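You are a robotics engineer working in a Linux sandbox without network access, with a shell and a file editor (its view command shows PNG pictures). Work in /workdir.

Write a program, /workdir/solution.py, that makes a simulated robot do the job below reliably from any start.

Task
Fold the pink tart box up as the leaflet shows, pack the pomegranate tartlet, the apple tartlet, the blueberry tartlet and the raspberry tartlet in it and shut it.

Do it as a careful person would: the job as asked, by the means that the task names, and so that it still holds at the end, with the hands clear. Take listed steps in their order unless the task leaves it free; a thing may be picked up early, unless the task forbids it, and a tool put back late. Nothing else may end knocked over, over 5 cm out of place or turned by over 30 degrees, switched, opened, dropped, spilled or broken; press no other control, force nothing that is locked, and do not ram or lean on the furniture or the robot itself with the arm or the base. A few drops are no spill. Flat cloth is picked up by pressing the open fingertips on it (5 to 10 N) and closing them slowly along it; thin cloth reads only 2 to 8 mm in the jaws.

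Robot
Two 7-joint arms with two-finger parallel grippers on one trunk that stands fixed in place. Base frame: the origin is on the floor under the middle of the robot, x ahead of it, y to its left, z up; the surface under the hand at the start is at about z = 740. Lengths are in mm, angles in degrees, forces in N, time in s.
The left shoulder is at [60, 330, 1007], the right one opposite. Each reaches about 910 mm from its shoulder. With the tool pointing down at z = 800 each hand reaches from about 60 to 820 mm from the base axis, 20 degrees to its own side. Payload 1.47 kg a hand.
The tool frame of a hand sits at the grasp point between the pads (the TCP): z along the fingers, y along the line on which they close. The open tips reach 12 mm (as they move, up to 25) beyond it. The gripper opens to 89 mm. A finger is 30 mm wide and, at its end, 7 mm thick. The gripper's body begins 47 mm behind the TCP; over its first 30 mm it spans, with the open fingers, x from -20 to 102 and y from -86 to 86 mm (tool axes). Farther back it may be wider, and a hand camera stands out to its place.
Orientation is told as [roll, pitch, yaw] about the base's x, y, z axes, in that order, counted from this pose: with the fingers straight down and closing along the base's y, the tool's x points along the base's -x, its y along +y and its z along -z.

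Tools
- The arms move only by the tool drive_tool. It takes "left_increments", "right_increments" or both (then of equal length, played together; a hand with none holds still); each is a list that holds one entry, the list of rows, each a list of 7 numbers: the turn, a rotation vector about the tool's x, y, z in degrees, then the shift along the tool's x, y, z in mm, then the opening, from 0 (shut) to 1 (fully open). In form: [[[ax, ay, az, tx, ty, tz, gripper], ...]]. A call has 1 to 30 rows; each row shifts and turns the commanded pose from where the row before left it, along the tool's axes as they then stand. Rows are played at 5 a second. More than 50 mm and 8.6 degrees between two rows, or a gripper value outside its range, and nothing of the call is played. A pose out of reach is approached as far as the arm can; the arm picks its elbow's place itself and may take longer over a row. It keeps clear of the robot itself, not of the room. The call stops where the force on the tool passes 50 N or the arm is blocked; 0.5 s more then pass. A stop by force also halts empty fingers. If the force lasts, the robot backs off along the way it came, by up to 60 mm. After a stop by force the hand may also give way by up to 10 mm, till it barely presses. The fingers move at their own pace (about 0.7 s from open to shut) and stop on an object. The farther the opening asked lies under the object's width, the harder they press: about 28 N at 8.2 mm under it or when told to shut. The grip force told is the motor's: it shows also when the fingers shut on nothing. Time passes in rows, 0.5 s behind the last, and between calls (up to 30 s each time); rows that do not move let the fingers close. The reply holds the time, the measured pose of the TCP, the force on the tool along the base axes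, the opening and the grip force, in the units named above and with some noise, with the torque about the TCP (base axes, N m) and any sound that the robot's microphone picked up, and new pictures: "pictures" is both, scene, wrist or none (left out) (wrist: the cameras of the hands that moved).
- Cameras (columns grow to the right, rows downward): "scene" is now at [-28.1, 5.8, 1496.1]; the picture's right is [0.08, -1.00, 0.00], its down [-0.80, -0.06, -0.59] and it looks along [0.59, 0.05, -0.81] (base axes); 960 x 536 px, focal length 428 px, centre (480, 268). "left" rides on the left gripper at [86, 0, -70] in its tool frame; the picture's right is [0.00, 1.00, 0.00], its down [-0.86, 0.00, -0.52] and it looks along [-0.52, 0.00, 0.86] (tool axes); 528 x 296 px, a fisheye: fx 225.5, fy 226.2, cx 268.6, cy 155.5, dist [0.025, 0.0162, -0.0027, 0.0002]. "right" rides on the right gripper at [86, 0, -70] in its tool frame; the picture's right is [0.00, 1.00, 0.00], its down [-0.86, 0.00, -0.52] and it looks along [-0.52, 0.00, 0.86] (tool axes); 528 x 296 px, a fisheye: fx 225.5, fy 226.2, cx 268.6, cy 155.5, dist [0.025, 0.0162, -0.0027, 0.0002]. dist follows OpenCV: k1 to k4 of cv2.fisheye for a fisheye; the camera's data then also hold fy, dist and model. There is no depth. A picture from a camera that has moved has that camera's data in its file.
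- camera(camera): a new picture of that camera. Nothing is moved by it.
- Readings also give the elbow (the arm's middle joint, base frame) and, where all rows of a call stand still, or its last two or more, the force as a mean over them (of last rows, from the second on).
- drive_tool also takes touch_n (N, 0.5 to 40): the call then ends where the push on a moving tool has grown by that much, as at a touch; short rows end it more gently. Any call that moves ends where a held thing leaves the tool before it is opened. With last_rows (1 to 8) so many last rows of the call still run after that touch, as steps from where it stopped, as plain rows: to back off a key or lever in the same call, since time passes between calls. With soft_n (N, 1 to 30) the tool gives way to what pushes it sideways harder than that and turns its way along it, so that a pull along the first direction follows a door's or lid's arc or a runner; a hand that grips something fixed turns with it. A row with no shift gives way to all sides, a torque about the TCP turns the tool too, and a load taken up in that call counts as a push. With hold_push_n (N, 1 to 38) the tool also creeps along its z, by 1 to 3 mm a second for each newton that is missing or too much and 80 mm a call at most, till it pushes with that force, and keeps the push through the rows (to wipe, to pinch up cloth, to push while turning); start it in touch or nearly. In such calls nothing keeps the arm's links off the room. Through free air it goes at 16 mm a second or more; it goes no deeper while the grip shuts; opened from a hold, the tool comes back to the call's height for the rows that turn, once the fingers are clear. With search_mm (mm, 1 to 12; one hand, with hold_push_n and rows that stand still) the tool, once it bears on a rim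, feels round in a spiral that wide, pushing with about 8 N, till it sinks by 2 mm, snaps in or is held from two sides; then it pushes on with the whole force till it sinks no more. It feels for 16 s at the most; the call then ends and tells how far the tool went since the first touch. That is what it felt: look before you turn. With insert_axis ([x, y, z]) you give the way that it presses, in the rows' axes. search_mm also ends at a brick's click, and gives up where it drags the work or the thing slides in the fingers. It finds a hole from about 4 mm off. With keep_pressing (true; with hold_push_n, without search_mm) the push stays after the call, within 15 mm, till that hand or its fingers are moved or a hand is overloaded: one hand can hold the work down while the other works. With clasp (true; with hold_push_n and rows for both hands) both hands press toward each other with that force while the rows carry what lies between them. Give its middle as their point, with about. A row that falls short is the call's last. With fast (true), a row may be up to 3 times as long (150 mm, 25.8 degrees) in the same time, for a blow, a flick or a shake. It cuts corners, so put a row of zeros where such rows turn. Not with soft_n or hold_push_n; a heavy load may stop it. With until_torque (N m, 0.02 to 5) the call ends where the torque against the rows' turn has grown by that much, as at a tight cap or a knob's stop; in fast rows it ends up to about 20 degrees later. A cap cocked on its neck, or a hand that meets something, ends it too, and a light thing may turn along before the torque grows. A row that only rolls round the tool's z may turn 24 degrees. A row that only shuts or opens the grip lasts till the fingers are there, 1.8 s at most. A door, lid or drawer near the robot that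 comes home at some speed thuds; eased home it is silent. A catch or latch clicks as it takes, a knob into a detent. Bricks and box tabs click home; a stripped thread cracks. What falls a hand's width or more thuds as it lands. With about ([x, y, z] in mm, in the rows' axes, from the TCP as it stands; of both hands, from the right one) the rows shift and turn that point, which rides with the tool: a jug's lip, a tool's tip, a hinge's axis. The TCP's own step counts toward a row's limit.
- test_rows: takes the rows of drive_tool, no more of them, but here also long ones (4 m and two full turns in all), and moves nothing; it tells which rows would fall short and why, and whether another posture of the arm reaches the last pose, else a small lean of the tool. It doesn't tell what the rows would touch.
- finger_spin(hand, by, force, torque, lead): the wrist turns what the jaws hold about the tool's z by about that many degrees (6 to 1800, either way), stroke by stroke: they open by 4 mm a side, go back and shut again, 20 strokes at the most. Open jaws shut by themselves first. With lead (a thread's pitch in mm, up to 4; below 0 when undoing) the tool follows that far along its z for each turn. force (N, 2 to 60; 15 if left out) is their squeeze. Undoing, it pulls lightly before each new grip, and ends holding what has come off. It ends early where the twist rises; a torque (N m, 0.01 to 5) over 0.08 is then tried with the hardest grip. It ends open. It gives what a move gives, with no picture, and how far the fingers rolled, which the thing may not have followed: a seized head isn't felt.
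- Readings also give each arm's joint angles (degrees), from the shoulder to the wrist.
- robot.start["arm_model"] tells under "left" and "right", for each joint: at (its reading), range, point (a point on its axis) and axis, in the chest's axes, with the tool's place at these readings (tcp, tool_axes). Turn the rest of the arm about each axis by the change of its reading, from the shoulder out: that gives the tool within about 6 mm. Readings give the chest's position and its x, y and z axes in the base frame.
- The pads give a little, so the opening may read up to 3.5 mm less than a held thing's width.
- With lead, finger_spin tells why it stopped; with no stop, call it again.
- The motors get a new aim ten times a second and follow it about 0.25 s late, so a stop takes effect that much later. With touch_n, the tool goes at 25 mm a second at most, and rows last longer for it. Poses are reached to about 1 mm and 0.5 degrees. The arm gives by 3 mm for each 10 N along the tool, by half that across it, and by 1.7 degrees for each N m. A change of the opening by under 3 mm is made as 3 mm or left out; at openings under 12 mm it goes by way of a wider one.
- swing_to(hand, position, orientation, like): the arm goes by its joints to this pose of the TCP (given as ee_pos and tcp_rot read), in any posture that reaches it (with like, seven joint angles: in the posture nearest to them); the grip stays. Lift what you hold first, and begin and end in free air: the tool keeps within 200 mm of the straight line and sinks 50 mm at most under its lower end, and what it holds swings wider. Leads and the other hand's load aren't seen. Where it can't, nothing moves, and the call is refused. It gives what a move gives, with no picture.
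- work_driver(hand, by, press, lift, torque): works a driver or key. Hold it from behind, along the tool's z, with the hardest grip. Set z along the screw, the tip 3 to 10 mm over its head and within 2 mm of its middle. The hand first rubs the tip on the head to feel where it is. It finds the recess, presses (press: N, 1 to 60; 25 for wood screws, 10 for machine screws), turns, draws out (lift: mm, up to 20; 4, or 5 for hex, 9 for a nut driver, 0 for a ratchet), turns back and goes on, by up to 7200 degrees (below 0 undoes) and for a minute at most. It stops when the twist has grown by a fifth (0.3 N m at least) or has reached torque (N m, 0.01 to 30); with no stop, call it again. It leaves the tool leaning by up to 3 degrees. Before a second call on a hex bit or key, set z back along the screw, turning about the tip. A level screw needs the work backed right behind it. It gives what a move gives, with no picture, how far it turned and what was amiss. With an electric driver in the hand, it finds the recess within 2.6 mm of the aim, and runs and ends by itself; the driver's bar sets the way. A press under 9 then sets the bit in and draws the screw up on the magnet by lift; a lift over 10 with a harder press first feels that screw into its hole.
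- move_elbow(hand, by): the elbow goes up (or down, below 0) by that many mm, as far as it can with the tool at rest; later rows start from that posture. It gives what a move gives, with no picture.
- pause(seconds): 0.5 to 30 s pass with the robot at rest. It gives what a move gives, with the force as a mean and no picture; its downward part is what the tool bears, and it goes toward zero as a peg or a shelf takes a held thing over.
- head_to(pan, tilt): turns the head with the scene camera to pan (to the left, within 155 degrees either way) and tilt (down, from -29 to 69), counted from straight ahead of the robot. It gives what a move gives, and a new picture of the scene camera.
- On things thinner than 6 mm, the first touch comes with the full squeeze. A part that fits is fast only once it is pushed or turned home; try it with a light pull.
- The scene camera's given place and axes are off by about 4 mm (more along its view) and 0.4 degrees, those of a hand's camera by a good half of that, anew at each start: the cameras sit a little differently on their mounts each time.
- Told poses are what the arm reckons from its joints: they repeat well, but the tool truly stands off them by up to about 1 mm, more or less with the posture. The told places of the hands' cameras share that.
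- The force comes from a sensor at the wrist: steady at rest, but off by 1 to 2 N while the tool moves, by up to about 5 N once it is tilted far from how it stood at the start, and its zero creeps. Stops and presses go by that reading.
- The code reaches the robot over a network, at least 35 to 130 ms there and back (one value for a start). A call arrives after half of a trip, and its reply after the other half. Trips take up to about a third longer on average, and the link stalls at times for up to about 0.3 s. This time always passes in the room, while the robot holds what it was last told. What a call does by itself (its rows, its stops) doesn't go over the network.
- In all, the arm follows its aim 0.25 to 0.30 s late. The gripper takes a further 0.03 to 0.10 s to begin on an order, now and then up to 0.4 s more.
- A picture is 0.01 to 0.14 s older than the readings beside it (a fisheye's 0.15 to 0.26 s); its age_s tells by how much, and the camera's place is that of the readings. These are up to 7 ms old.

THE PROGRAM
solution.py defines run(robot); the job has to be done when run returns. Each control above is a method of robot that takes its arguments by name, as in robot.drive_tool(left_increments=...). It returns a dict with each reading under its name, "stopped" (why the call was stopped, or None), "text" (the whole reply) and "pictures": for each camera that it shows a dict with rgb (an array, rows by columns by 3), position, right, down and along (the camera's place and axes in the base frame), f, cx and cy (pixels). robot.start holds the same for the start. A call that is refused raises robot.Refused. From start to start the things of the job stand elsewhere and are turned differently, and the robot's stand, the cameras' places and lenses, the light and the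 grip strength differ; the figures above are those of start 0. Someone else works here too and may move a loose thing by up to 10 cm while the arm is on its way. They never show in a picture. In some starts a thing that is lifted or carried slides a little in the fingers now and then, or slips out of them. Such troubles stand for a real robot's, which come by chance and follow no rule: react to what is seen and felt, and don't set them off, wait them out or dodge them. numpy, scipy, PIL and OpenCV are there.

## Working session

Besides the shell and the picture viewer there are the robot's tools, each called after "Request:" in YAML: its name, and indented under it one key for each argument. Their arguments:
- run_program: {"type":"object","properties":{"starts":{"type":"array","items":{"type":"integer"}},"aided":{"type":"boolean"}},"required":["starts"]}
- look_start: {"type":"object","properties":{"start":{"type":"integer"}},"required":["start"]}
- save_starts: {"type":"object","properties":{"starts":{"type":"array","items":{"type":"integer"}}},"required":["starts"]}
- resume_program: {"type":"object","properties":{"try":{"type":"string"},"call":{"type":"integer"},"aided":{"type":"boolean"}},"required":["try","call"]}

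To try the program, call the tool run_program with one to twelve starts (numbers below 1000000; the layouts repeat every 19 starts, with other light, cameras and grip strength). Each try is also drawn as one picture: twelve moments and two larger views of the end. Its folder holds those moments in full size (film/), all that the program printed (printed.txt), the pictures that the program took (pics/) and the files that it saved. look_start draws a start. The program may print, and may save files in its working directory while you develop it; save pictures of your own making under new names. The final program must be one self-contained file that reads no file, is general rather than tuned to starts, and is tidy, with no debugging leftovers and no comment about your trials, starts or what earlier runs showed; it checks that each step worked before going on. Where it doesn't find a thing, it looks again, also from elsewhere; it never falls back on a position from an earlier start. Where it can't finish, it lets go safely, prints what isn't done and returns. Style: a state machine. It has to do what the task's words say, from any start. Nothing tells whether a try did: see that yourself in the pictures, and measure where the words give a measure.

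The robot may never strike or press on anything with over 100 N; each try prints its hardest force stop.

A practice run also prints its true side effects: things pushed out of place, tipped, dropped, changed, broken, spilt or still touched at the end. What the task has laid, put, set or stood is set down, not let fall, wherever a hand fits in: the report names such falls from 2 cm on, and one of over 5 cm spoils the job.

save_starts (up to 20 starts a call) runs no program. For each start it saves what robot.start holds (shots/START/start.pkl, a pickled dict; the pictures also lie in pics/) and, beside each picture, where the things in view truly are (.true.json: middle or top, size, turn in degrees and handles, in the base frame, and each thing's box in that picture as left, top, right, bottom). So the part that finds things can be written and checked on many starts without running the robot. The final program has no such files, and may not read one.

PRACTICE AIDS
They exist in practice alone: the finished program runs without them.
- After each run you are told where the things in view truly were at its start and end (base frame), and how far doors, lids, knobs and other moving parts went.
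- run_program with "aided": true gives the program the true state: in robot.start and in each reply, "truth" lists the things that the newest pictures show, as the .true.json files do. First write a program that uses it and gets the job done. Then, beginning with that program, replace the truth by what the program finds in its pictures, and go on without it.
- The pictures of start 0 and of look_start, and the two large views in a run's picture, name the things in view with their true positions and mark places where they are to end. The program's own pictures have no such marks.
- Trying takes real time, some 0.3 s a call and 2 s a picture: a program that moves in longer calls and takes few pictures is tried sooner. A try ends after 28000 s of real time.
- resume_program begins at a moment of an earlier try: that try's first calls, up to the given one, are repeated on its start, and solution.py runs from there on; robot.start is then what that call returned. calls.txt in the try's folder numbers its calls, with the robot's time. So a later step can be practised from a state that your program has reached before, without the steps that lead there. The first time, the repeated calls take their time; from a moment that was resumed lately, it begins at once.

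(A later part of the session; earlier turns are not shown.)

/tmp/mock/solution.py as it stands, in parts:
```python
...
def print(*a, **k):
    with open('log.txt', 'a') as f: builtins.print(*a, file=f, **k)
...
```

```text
truly, at the start (base frame, mm): pink tart box middle [440.0, -36.0, 741.0], turned 17.0 degrees; pomegranate tartlet middle [687.0, 85.0, 761.0], turned -92.0 degrees; pink tart box inside top [440.0, -34.0, 743.0], turned 17.0 degrees; apple tartlet middle [684.0, -7.0, 761.0], turned -52.0 degrees; blueberry tartlet middle [681.0, -99.0, 761.0], turned -12.0 degrees; raspberry tartlet middle [677.0, -191.0, 761.0], turned 28.0 degrees; pink tart box back wall middle [405.0, 76.0, 741.0], turned to -0.0 degrees (shut 90.0, open 0.0); pink tart box right back ear middle [512.0, 109.0, 741.0], turned to 0.0 degrees (shut 90.0, open 0.0); pink tart box right lid wing middle [468.0, 217.0, 741.0], turned to 0.0 degrees (shut 90.0, open 0.0); pink tart box lid middle [372.0, 183.0, 741.0], turned to -0.0 degrees (shut 90.0, open 0.0); pink tart box left front ear middle [368.0, -181.0, 741.0], turned to -0.0 degrees (shut 90.0, open 0.0); pink tart box wall top middle [484.0, -175.0, 741.0], turned to -0.0 degrees (shut 90.0, open 0.0); pink tart box inner wall middle [492.0, -202.0, 741.0], turned to -0.0 degrees (shut 90.0, open 0.0); pink tart box front wall middle [475.0, -148.0, 741.0], turned to -0.0 degrees (shut 90.0, open 0.0); pink tart box left lid wing middle [273.0, 156.0, 741.0], turned to 0.0 degrees (shut 90.0, open 0.0); pink tart box left back ear middle [298.0, 42.0, 741.0], turned to 0.0 degrees (shut 90.0, open 0.0)
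truly, at the end (base frame, mm): pink tart box middle [440.0, -147.0, 741.0], turned -1.0 degrees; pomegranate tartlet middle [406.0, -116.0, 756.0], turned -125.0 degrees; pink tart box inside top [440.0, -145.0, 743.0], turned -1.0 degrees; apple tartlet middle [407.0, -183.0, 756.0], turned -34.0 degrees; blueberry tartlet middle [477.0, -187.0, 756.0], turned -79.0 degrees; raspberry tartlet middle [477.0, -113.0, 756.0], turned 56.0 degrees; lolly stick middle [570.0, 410.0, 795.0], turned -90.0 degrees; lolly stick middle [570.0, 455.0, 795.0], turned -90.0 degrees; lolly stick middle [620.0, 410.0, 795.0], turned -90.0 degrees; lolly stick middle [620.0, 455.0, 795.0], turned -90.0 degrees; stand post middle [570.0, 500.0, 793.0], turned -90.0 degrees; yellow mould lid middle [488.0, 422.0, 750.0], turned -90.0 degrees; red mould lid middle [410.0, 422.0, 750.0], turned -90.0 degrees; blue mould lid middle [488.0, 500.0, 750.0], turned -90.0 degrees; stand post middle [620.0, 500.0, 793.0], turned -90.0 degrees; green mould lid middle [410.0, 500.0, 750.0], turned -90.0 degrees
truly, parts that move: pink tart box back wall turns from 90 (shut) to 0 (open) degrees: -0 at the start, -0 to 90.5 on the way, 90.5 at the end; pink tart box right back ear turns from 90 (shut) to 0 (open) degrees: 0 at the start, -45.1 to 160.3 on the way, 90 at the end; pink tart box right lid wing turns from 90 (shut) to 0 (open) degrees: 0 at the start, 0 to 138.6 on the way, 90.5 at the end; pink tart box lid turns from 90 (shut) to 0 (open) degrees: -0 at the start, -2.8 to 92.7 on the way, 92.7 at the end; pink tart box left front ear turns from 90 (shut) to 0 (open) degrees: -0 at the start, -50.7 to 127 on the way, 89.6 at the end; pink tart box wall top turns from 90 (shut)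 to 0 (open) degrees: -0 at the start, -0 to 98 on the way, 91 at the end; pink tart box inner wall turns from 90 (shut) to 0 (open) degrees: -0 at the start, -0 to 112.7 on the way, 88.2 at the end; pink tart box front wall turns from 90 (shut) to 0 (open) degrees: -0 at the start, -0 to 90.5 on the way, 89.4 at the end
The box is folded, packed and shut.

start 5001: the program ran to its end; ended at 676 s after 329 calls; force stops 0; side effects: none; picture: runs/062_start5001/film.png
truly, at the start (base frame, mm): pink tart box middle [450.0, 39.0, 741.0], turned 2.0 degrees; pomegranate tartlet middle [692.0, 4.0, 761.0], turned 91.0 degrees; pink tart box inside top [450.0, 41.0, 743.0], turned 2.0 degrees; apple tartlet middle [691.0, 96.0, 761.0], turned 131.0 degrees; blueberry tartlet middle [689.0, 188.0, 761.0], turned 171.0 degrees; raspberry tartlet middle [688.0, 280.0, 761.0], turned -149.0 degrees; pink tart box lid middle [442.0, 268.0, 741.0], turned to 0.0 degrees (shut 90.0, open 0.0); pink tart box front wall middle [455.0, -78.0, 741.0], turned to -0.0 degrees (shut 90.0, open 0.0); pink tart box wall top middle [456.0, -107.0, 741.0], turned to -0.0 degrees (shut 90.0, open 0.0); pink tart box left lid wing middle [339.0, 268.0, 741.0], turned to 0.0 degrees (shut 90.0, open 0.0); pink tart box back wall middle [446.0, 156.0, 741.0], turned to -0.0 degrees (shut 90.0, open 0.0); pink tart box inner wall middle [457.0, -135.0, 741.0], turned to 0.0 degrees (shut 90.0, open 0.0); pink tart box left back ear middle [334.0, 152.0, 741.0], turned to 0.0 degrees (shut 90.0, open 0.0); pink tart box right front ear middle [567.0, -74.0, 741.0], turned to -0.0 degrees (shut 90.0, open 0.0); pink tart box left front ear middle [343.0, -83.0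, 741.0], turned to -0.0 degrees (shut 90.0, open 0.0); pink tart box lid flap middle [437.0, 376.0, 741.0], turned to 0.0 degrees (shut 90.0, open 0.0)
truly, at the end (base frame, mm): pink tart box middle [438.0, -99.0, 741.0], turned 0.0 degrees; pomegranate tartlet middle [403.0, -61.0, 756.0], turned 15.0 degrees; pink tart box inside top [438.0, -98.0, 743.0], turned 0.0 degrees; apple tartlet middle [403.0, -132.0, 756.0], turned -166.0 degrees; blueberry tartlet middle [476.0, -131.0, 756.0], turned 142.0 degrees; raspberry tartlet middle [475.0, -58.0, 756.0], turned -101.0 degrees; lolly stick middle [570.0, 460.0, 795.0], turned -90.0 degrees; lolly stick middle [570.0, 505.0, 795.0], turned -90.0 degrees; lolly stick middle [620.0, 460.0, 795.0], turned -90.0 degrees; lolly stick middle [620.0, 505.0, 795.0], turned -90.0 degrees; yellow mould lid middle [488.0, 472.0, 750.0], turned -90.0 degrees; red mould lid middle [410.0, 472.0, 750.0], turned -90.0 degrees; stand post middle [570.0, 550.0, 793.0], turned -90.0 degrees; blue mould lid middle [488.0, 550.0, 750.0], turned -90.0 degrees; stand post middle [620.0, 550.0, 793.0], turned -90.0 degrees; drying block middle [595.0, 505.0, 753.0], turned -90.0 degrees
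truly, parts that move: pink tart box lid turns from 90 (shut) to 0 (open) degrees: 0 at the start, -3 to 92.1 on the way, 92.1 at the end; pink tart box front wall turns from 90 (shut) to 0 (open) degrees: -0 at the start, -0 to 90.5 on the way, 89.5 at the end; pink tart box wall top turns from 90 (shut) to 0 (open) degrees: -0 at the start, -0 to 98.1 on the way, 93 at the end; pink tart box left lid wing turns from 90 (shut) to 0 (open) degrees: 0 at the start, 0 to 137.9 on the way, 91.8 at the end; pink tart box back wall turns from 90 (shut) to 0 (open) degrees: -0 at the start, -0 to 90.5 on the way, 90.5 at the end; pink tart box inner wall turns from 90 (shut) to 0 (open) degrees: 0 at the start, 0 to 111 on the way, 86.2 at the end; pink tart box left back ear turns from 90 (shut) to 0 (open) degrees: 0 at the start, -29 to 126.2 on the way, 90.1 at the end; pink tart box right front ear turns from 90 (shut) to 0 (open) degrees: -0 at the start, -60.9 to 157.7 on the way, 89.6 at the end
The box is folded, packed and shut.

start 5025: the program ran to its end; ended at 718 s after 372 calls; force stops 0; side effects: none; picture: runs/062_start5025/film.png
truly, at the start (base frame, mm): pink tart box middle [436.0, 30.0, 741.0], turned -11.0 degrees; pomegranate tartlet middle [655.0, 122.0, 761.0], turned -93.0 degrees; pink tart box inside top [436.0, 32.0, 743.0], turned -11.0 degrees; apple tartlet middle [650.0, 30.0, 761.0], turned -53.0 degrees; blueberry tartlet middle [646.0, -62.0, 761.0], turned -13.0 degrees; raspberry tartlet middle [641.0, -154.0, 761.0], turned 27.0 degrees; pink tart box inner wall middle [402.0, -141.0, 741.0], turned to 0.0 degrees (shut 90.0, open 0.0); pink tart box wall top middle [408.0, -113.0, 741.0], turned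 to -0.0 degrees (shut 90.0, open 0.0); pink tart box front wall middle [414.0, -85.0, 741.0], turned to -0.0 degrees (shut 90.0, open 0.0); pink tart box right front ear middle [523.0, -107.0, 741.0], turned to -0.0 degrees (shut 90.0, open 0.0); pink tart box back wall middle [459.0, 145.0, 741.0], turned to -0.0 degrees (shut 90.0, open 0.0); pink tart box left front ear middle [304.0, -63.0, 741.0], turned to -0.0 degrees (shut 90.0, open 0.0); pink tart box left back ear middle [349.0, 166.0, 741.0], turned to 0.0 degrees (shut 90.0, open 0.0); pink tart box lid middle [480.0, 255.0, 741.0], turned to 0.0 degrees (shut 90.0, open 0.0); pink tart box right side middle [546.0, 9.0, 741.0], turned to 0.0 degrees (shut 90.0, open 0.0); pink tart box left lid wing middle [381.0, 278.0, 741.0], turned to 0.0 degrees (shut 90.0, open 0.0)
truly, at the end (base frame, mm): pink tart box middle [428.0, -146.0, 741.0], turned 0.0 degrees; pomegranate tartlet middle [397.0, -113.0, 756.0], turned -118.0 degrees; pink tart box inside top [428.0, -144.0, 743.0], turned 0.0 degrees; apple tartlet middle [394.0, -183.0, 756.0], turned -35.0 degrees; blueberry tartlet middle [465.0, -182.0, 756.0], turned -82.0 degrees; raspberry tartlet middle [463.0, -113.0, 756.0], turned 56.0 degrees; lolly stick middle [520.0, 410.0, 795.0], turned -90.0 degrees; lolly stick middle [520.0, 455.0, 795.0], turned -90.0 degrees; lolly stick middle [570.0, 410.0, 795.0], turned -90.0 degrees; lolly stick middle [570.0, 455.0, 795.0], turned -90.0 degrees; stand post middle [520.0, 500.0, 793.0], turned -90.0 degrees; stand post middle [570.0, 500.0, 793.0], turned -90.0 degrees; yellow mould lid middle [438.0, 422.0, 750.0], turned -90.0 degrees; drying block middle [545.0, 455.0, 753.0], turned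 -90.0 degrees; blue mould lid middle [438.0, 500.0, 750.0], turned -90.0 degrees; red mould lid middle [360.0, 422.0, 750.0], turned -90.0 degrees
truly, parts that move: pink tart box inner wall turns from 90 (shut) to 0 (open) degrees: 0 at the start, 0 to 118.9 on the way, 91.3 at the end; pink tart box wall top turns from 90 (shut) to 0 (open) degrees: -0 at the start, -0 to 97.7 on the way, 87.9 at the end; pink tart box front wall turns from 90 (shut) to 0 (open) degrees: -0 at the start, -0 to 90.5 on the way, 89.4 at the end; pink tart box right front ear turns from 90 (shut) to 0 (open) degrees: -0 at the start, -54.8 to 157.3 on the way, 89.6 at the end; pink tart box back wall turns from 90 (shut) to 0 (open) degrees: -0 at the start, -0 to 90.5 on the way, 90.5 at the end; pink tart box left front ear turns from 90 (shut) to 0 (open) degrees: -0 at the start, -54.6 to 127.1 on the way, 89.6 at the end; pink tart box left back ear turns from 90 (shut) to 0 (open) degrees: 0 at the start, -54.5 to 126.2 on the way, 90 at the end; pink tart box lid turns from 90 (shut) to 0 (open) degrees: 0 at the start, -1.2 to 92.4 on the way, 92.4 at the end
roll_front: the front wall has not closed up
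The box is folded, packed and shut.

start 5014: the program ran to its end; ended at 646 s after 330 calls; force stops 0; side effects: none; picture: runs/062_start5014/film.png
truly, at the start (base frame, mm): pink tart box middle [345.0, -110.0, 741.0], turned 7.0 degrees; pomegranate tartlet middle [600.0, 51.0, 761.0], turned -89.0 degrees; pink tart box inside top [345.0, -108.0, 743.0], turned 7.0 degrees; apple tartlet middle [602.0, -41.0, 761.0], turned -49.0 degrees; blueberry tartlet middle [604.0, -133.0, 761.0], turned -9.0 degrees; raspberry tartlet middle [606.0, -225.0, 761.0], turned 31.0 degrees; pink tart box right front ear middle [471.0, -212.0, 741.0], turned to -0.0 degrees (shut 90.0, open 0.0); pink tart box inner wall middle [367.0, -283.0, 741.0], turned to -0.0 degrees (shut 90.0, open 0.0); pink tart box wall top middle [364.0, -255.0, 741.0], turned to -0.0 degrees (shut 90.0, open 0.0); pink tart box front wall middle [360.0, -226.0, 741.0], turned to -0.0 degrees (shut 90.0, open 0.0); pink tart box right side middle [457.0, -96.0, 741.0], turned to 0.0 degrees (shut 90.0, open 0.0); tart board middle [603.0, -87.0, 744.0], turned -89.0 degrees; pink tart box right lid wing middle [417.0, 134.0, 741.0], turned to 0.0 degrees (shut 90.0, open 0.0); pink tart box lid middle [317.0, 118.0, 741.0], turned to 0.0 degrees (shut 90.0, open 0.0); pink tart box right back ear middle [442.0, 20.0, 741.0], turned to 0.0 degrees (shut 90.0, open 0.0); pink tart box back wall middle [331.0, 7.0, 741.0], turned to -0.0 degrees (shut 90.0, open 0.0)
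truly, at the end (base frame, mm): pink tart box middle [403.0, -194.0, 741.0], turned 0.0 degrees; pomegranate tartlet middle [367.0, -159.0, 756.0], turned -169.0 degrees; pink tart box inside top [403.0, -193.0, 743.0], turned 0.0 degrees; apple tartlet middle [367.0, -231.0, 756.0], turned -34.0 degrees; blueberry tartlet middle [438.0, -230.0, 756.0], turned -77.0 degrees; raspberry tartlet middle [437.0, -160.0, 756.0], turned 65.0 degrees; lolly stick middle [470.0, 405.0, 795.0], turned -90.0 degrees; lolly stick middle [470.0, 360.0, 795.0], turned -90.0 degrees; lolly stick middle [520.0, 405.0, 795.0], turned -90.0 degrees; lolly stick middle [520.0, 360.0, 795.0], turned -90.0 degrees; stand post middle [470.0, 450.0, 793.0], turned -90.0 degrees; stand post middle [520.0, 450.0, 793.0], turned -90.0 degrees; drying block middle [495.0, 405.0, 753.0], turned -90.0 degrees; yellow mould lid middle [388.0, 372.0, 750.0], turned -90.0 degrees; blue mould lid middle [388.0, 450.0, 750.0], turned -90.0 degrees; pink tart box wall top middle [403.0, -283.0, 792.0], turned to 92.2 degrees (shut 90.0, open 0.0)
truly, parts that move: pink tart box right front ear turns from 90 (shut) to 0 (open) degrees: -0 at the start, -49.5 to 158.6 on the way, 89.6 at the end; pink tart box inner wall turns from 90 (shut) to 0 (open) degrees: -0 at the start, -0 to 107.7 on the way, 87 at the end; pink tart box wall top turns from 90 (shut) to 0 (open) degrees: -0 at the start, -0 to 98.1 on the way, 92.2 at the end; pink tart box front wall turns from 90 (shut) to 0 (open) degrees: -0 at the start, -0 to 90.5 on the way, 89.4 at the end; pink tart box right side turns from 90 (shut) to 0 (open) degrees: 0 at the start, 0 to 152.1 on the way, 89.9 at the end; pink tart box right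 lid wing turns from 90 (shut) to 0 (open) degrees: 0 at the start, 0 to 145.5 on the way, 92.5 at the end; pink tart box lid turns from 90 (shut) to 0 (open) degrees: 0 at the start, -2.1 to 92.1 on the way, 92.1 at the end; pink tart box right back ear turns from 90 (shut) to 0 (open) degrees: 0 at the start, -49.5 to 160.1 on the way, 90.1 at the end
The box is folded, packed and shut.

start 5076: the program ran to its end; ended at 685 s after 331 calls; force stops 0; side effects: none; picture: runs/062_start5076/film.png
truly, at the start (base frame, mm): pink tart box middle [475.0, -59.0, 741.0], turned 24.0 degrees; pomegranate tartlet middle [678.0, 7.0, 761.0], turned -85.0 degrees; pink tart box inside top [474.0, -57.0, 743.0], turned 24.0 degrees; apple tartlet middle [685.0, -84.0, 761.0], turned -45.0 degrees; blueberry tartlet middle [693.0, -176.0, 761.0], turned -5.0 degrees; raspberry tartlet middle [700.0, -268.0, 761.0], turned 35.0 degrees; pink tart box back wall middle [428.0, 49.0, 741.0], turned to -0.0 degrees (shut 90.0, open 0.0); pink tart box lid middle [383.0, 152.0, 741.0], turned to 0.0 degrees (shut 90.0, open 0.0); pink tart box right back ear middle [531.0, 93.0, 741.0], turned to 0.0 degrees (shut 90.0, open 0.0); pink tart box right lid wing middle [475.0, 195.0, 741.0], turned to 0.0 degrees (shut 90.0, open 0.0); pink tart box left lid wing middle [288.0, 114.0, 741.0], turned to 0.0 degrees (shut 90.0, open 0.0); pink tart box left back ear middle [325.0, 4.0, 741.0], turned to 0.0 degrees (shut 90.0, open 0.0); pink tart box lid flap middle [340.0, 250.0, 741.0], turned to 0.0 degrees (shut 90.0, open 0.0); pink tart box right side middle [578.0, -14.0, 741.0], turned to -0.0 degrees (shut 90.0, open 0.0); lolly stick middle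 [570.0, 360.0, 795.0], turned -90.0 degrees; pink tart box left side middle [372.0, -103.0, 741.0], turned to -0.0 degrees (shut 90.0, open 0.0)
truly, at the end (base frame, mm): pink tart box middle [441.0, -196.0, 741.0], turned 0.0 degrees; pomegranate tartlet middle [408.0, -161.0, 756.0], turned -161.0 degrees; pink tart box inside top [441.0, -194.0, 743.0], turned 0.0 degrees; apple tartlet middle [408.0, -228.0, 756.0], turned -20.0 degrees; blueberry tartlet middle [478.0, -231.0, 756.0], turned -65.0 degrees; raspberry tartlet middle [477.0, -160.0, 756.0], turned 77.0 degrees; lolly stick middle [570.0, 405.0, 795.0], turned -90.0 degrees; lolly stick middle [570.0, 360.0, 795.0], turned -90.0 degrees; stand post middle [570.0, 450.0, 793.0], turned -90.0 degrees; lolly stick middle [620.0, 405.0, 795.0], turned -90.0 degrees; lolly stick middle [620.0, 360.0, 795.0], turned -90.0 degrees; yellow mould lid middle [488.0, 372.0, 750.0], turned -90.0 degrees; blue mould lid middle [488.0, 450.0, 750.0], turned -90.0 degrees; stand post middle [620.0, 450.0, 793.0], turned -90.0 degrees; red mould lid middle [410.0, 372.0, 750.0], turned -90.0 degrees; green mould lid middle [410.0, 450.0, 750.0], turned -90.0 degrees
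truly, parts that move: pink tart box back wall turns from 90 (shut) to 0 (open) degrees: -0 at the start, -0 to 90.5 on the way, 90.5 at the end; pink tart box lid turns from 90 (shut) to 0 (open) degrees: 0 at the start, -1.5 to 92.3 on the way, 92.3 at the end; pink tart box right back ear turns from 90 (shut) to 0 (open) degrees: 0 at the start, -48.6 to 159.8 on the way, 90 at the end; pink tart box right lid wing turns from 90 (shut) to 0 (open) degrees: 0 at the start, 0 to 141.6 on the way, 91 at the end; pink tart box left lid wing turns from 90 (shut) to 0 (open) degrees: 0 at the start, 0 to 128 on the way, 88.9 at the end; pink tart box left back ear turns from 90 (shut) to 0 (open) degrees: 0 at the start, -40.9 to 128.4 on the way, 90 at the end; pink tart box lid flap turns from 90 (shut) to 0 (open) degrees: 0 at the start, 0 to 100.2 on the way, 87.4 at the end; pink tart box right side turns from 90 (shut) to 0 (open) degrees: -0 at the start, -0 to 151.9 on the way, 89.5 at the end
The box is folded, packed and shut.

start 5050: the program ran to its end; ended at 651 s after 332 calls; force stops 0; side effects: none; picture: runs/062_start5050/film.png
truly, at the start (base frame, mm): pink tart box middle [397.0, -37.0, 741.0], turned -1.0 degrees; pomegranate tartlet middle [595.0, 287.0, 761.0], turned -93.0 degrees; pink tart box inside top [397.0, -35.0, 743.0], turned -1.0 degrees; apple tartlet middle [591.0, 195.0, 761.0], turned -53.0 degrees; blueberry tartlet middle [587.0, 103.0, 761.0], turned -13.0 degrees; raspberry tartlet middle [582.0, 11.0, 761.0], turned 27.0 degrees; lolly stick middle [520.0, 510.0, 795.0], turned -90.0 degrees; lolly stick middle [470.0, 510.0, 795.0], turned -90.0 degrees; lolly stick middle [520.0, 555.0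, 795.0], turned -90.0 degrees; lolly stick middle [470.0, 555.0, 795.0], turned -90.0 degrees; pink tart box lid flap middle [402.0, 300.0, 741.0], turned to 0.0 degrees (shut 90.0, open 0.0); pink tart box right lid wing middle [502.0, 194.0, 741.0], turned to 0.0 degrees (shut 90.0, open 0.0); pink tart box front wall middle [396.0, -154.0, 741.0], turned to -0.0 degrees (shut 90.0, open 0.0); pink tart box right front ear middle [508.0, -156.0, 741.0], turned to -0.0 degrees (shut 90.0, open 0.0); pink tart box right side middle [510.0, -38.0, 741.0], turned to 0.0 degrees (shut 90.0, open 0.0); drying block middle [495.0, 555.0, 753.0], turned -90.0 degrees
truly, at the end (base frame, mm): pink tart box middle [386.0, -46.0, 741.0], turned 0.0 degrees; pomegranate tartlet middle [355.0, -14.0, 756.0], turned -128.0 degrees; pink tart box inside top [386.0, -45.0, 743.0], turned 0.0 degrees; apple tartlet middle [353.0, -82.0, 756.0], turned 9.0 degrees; blueberry tartlet middle [423.0, -84.0, 756.0], turned -101.0 degrees; raspberry tartlet middle [423.0, -12.0, 756.0], turned 33.0 degrees; lolly stick middle [470.0, 510.0, 795.0], turned -90.0 degrees; lolly stick middle [520.0, 510.0, 795.0], turned -90.0 degrees; lolly stick middle [470.0, 555.0, 795.0], turned -90.0 degrees; lolly stick middle [520.0, 555.0, 795.0], turned -90.0 degrees; stand post middle [470.0, 600.0, 793.0], turned -90.0 degrees; yellow mould lid middle [388.0, 522.0, 750.0], turned -90.0 degrees; stand post middle [520.0, 600.0, 793.0], turned -90.0 degrees; drying block middle [495.0, 555.0, 753.0], turned -90.0 degrees; red mould lid middle [310.0, 522.0, 750.0], turned -90.0 degrees; blue mould lid middle [388.0, 600.0, 750.0], turned -90.0 degrees
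truly, parts that move: pink tart box lid flap turns from 90 (shut) to 0 (open) degrees: 0 at the start, 0 to 100.4 on the way, 87.5 at the end; pink tart box right lid wing turns from 90 (shut) to 0 (open) degrees: 0 at the start, 0 to 141.2 on the way, 92.1 at the end; pink tart box front wall turns from 90 (shut) to 0 (open) degrees: -0 at the start, -0 to 90.5 on the way, 89.4 at the end; pink tart box right front ear turns from 90 (shut) to 0 (open) degrees: -0 at the start, -56.3 to 158.2 on the way, 89.6 at the end; pink tart box right side turns from 90 (shut) to 0 (open) degrees: 0 at the start, 0 to 154.1 on the way, 89.9 at the end; pink tart box back wall turns from 90 (shut) to 0 (open) degrees: -0 at the start, -0 to 90.5 on the way, 90.5 at the end; pink tart box left back ear turns from 90 (shut) to 0 (open) degrees: 0 at the start, -55.5 to 160 on the way, 90 at the end; pink tart box right back ear turns from 90 (shut) to 0 (open) degrees: 0 at the start, -56.3 to 158.7 on the way, 90 at the end
The box is folded, packed and shut.
```

```bash
cd /workdir && python3 - <<'E'
import glob, cv2, numpy as np
ims=[]
for d in sorted(glob.glob('runs/062_*')):
    a=cv2.imread(sorted(glob.glob(d+'/pics/*right.png'))[-1])[10:230,40:330]
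    b=cv2.resize(cv2.imread(sorted(glob.glob(d+'/pics/*scene.png'))[-1])[170:420,420:700],(246,220))
    im=np.hstack([a,b]); cv2.putText(im,d[-4:],(6,22),0,0.7,(0,255,255),2); ims.append(im)
cv2.imwrite('/tmp/ends062.png',np.vstack([np.hstack(ims[i:i+3]) for i in range(0,12,3)]))
E
for d in runs/062_*; do echo -n "${d: -4}: "; awk '{t=$2; if ($4=="pause" && t-p>10) printf "%d ", t-p; p=t}' $d/calls.txt; echo; done; cmp solution.py final_v4.py && echo same
```

```text
5001: 12 12 
5008: 12 12 
5014: 12 12 
5025: 12 12 
5050: 12 12 
5051: 12 12 
5066: 12 12 
5067: 12 12 
5073: 12 12 
5076: 12 12 
5080: 12 12 
5098: 12 12 
same
```

View /tmp/ends062.png

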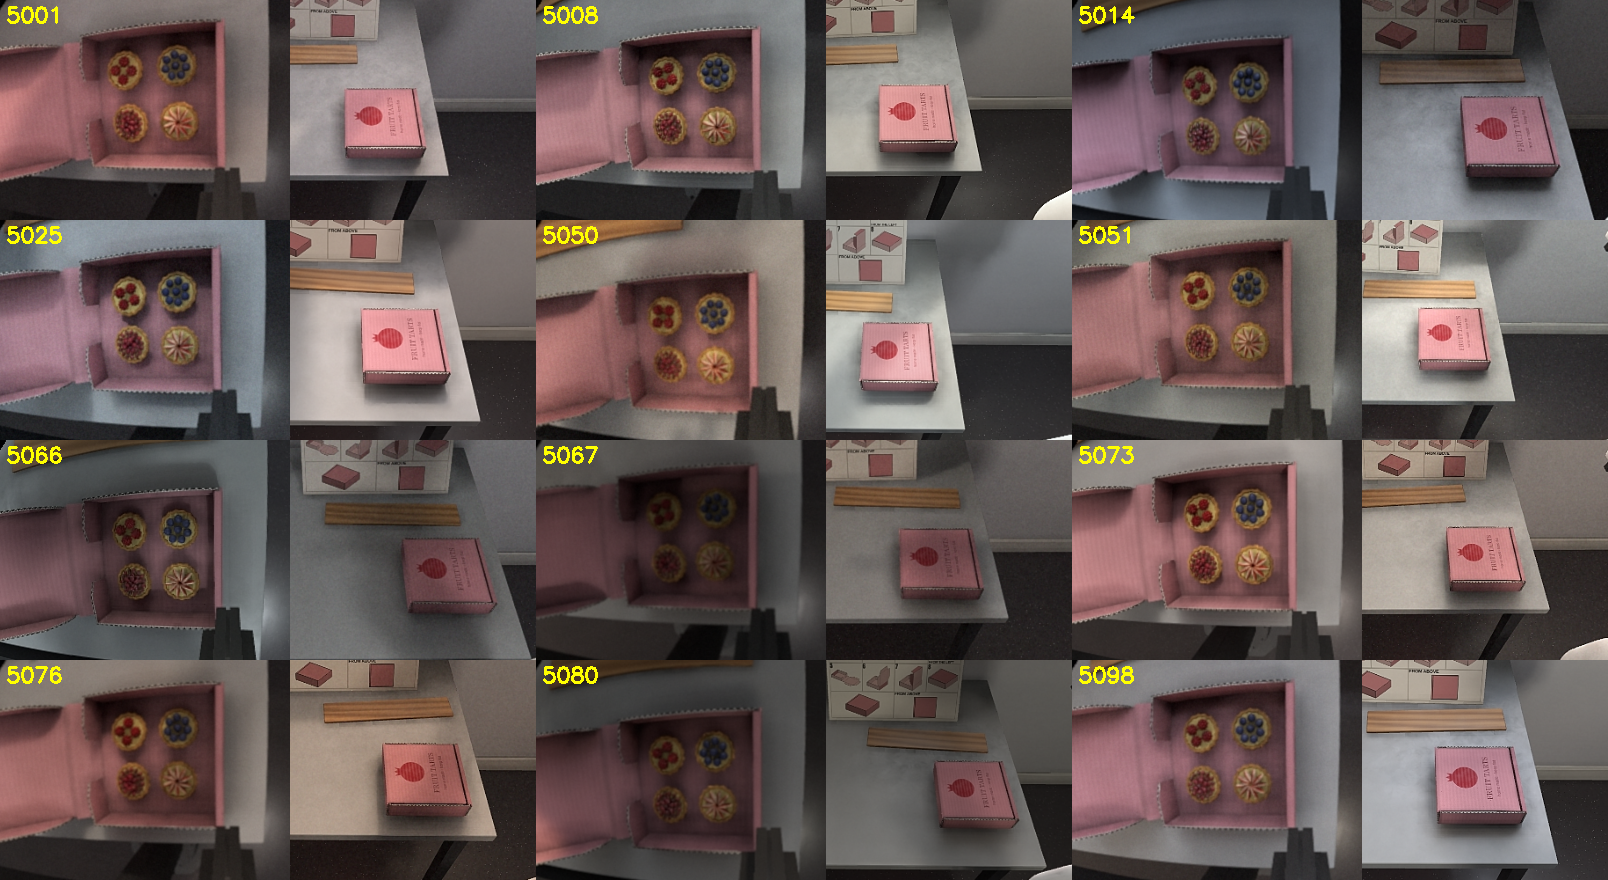

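```bash
cd /workdir && python3 - <<'E'
import ast, re, collections
s=open('solution.py').read(); t=ast.parse(s)
used=collections.Counter(re.findall(r'[A-Za-z_]\w*',s))
names=[n.name for n in ast.walk(t) if isinstance(n,(ast.FunctionDef,ast.ClassDef))]+[x.id for n in t.body if isinstance(n,ast.Assign) for x in ast.walk(n.targets[0]) if isinstance(x,ast.Name)]
print('unused:',[n for n in names if used[n]<2])
print('imports:',[ast.unparse(n) for n in ast.walk(t) if isinstance(n,(ast.Import,ast.ImportFrom))])
print('suspect:',re.findall(r'(?i)\b(?:open\(|truth|pickle|json|imread|imwrite|debug|todo|aided|layout)\b',s))
E
grep -n "print(" solution.py; grep -n "#" solution.py | grep -v -- "-----"; cmp solution.py final_v4.py && wc -l solution.py
```

```text
unused: []
imports: ['import contextlib', 'import re', 'from collections import Counter, namedtuple', 'import cv2', 'import numpy as np', 'from scipy.optimize import linear_sum_assignment', 'from scipy.spatial.transform import Rotation']
suspect: []
711:                print(f'{state.__name__}: {mishap}')
714:        print('The box is folded, packed and shut.')
1283:                print(f'recovering: {mishap}')
1291:        print(f'Not done: the step "{step}" and those after it. Packed: {packed}.')
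23:CAMERA = (86, 0, -70)  # in the tool frame
111:        self.gripping = None  # the hand that is meant to have something in its jaws
179:                # Card that gives way between the jaws is reported as lost; the way goes on from there.
214:        # The arm yields away from its shoulder under load; pressing a little toward it cancels that.
251:Panel = namedtuple('Panel', 'parent hinge outward outline')  # all as they lie in the flat blank
550:# In logs: red over green and green over blue, in the middle and in the band of fruit round it;
551:# the band's light over the rim's; the spread of red over green in the fruit.
582:        floor = 8 if yellow[ground].mean() > 0.14 else 0  # on the wooden board or not
603:END = {LEFT: 1, RIGHT: -1}  # the end of the box, along Y, at which a hand works
605:FRONT_WALL = -88.3  # Y of the middle of the doubled front wall
606:AJAR = 28  # the opening of jaws that pass over that wall
607:LIGHT_GRIP = 46.5  # the opening at which the jaws hold a tartlet with about 3 N
689:    ENTRY = ((160, 67), (130, 86), (70, 86))  # X and height of a carried tartlet on its way in, at Y = 35
697:        self.tartlets, self.packed = {}, {}  # by name: where last seen; in which slot
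698:        self.holder = None  # the hand that keeps the box in place
699:        self.check = None  # the look that belongs to the step under way
793:        # The back ear is out of sight from here; the wall that it meets bends it as far as its twin.
1022:        # On the spot, the play of the fingers swallows the first degrees of a turn.
1201:        arms.gripping = None  # from here on, the box's floor may take the tartlet out of the light grip
1267:                    arms.set_opening(hand, 0, rows=5)  # or the lid may spring in between the fingers
1362 solution.py
```

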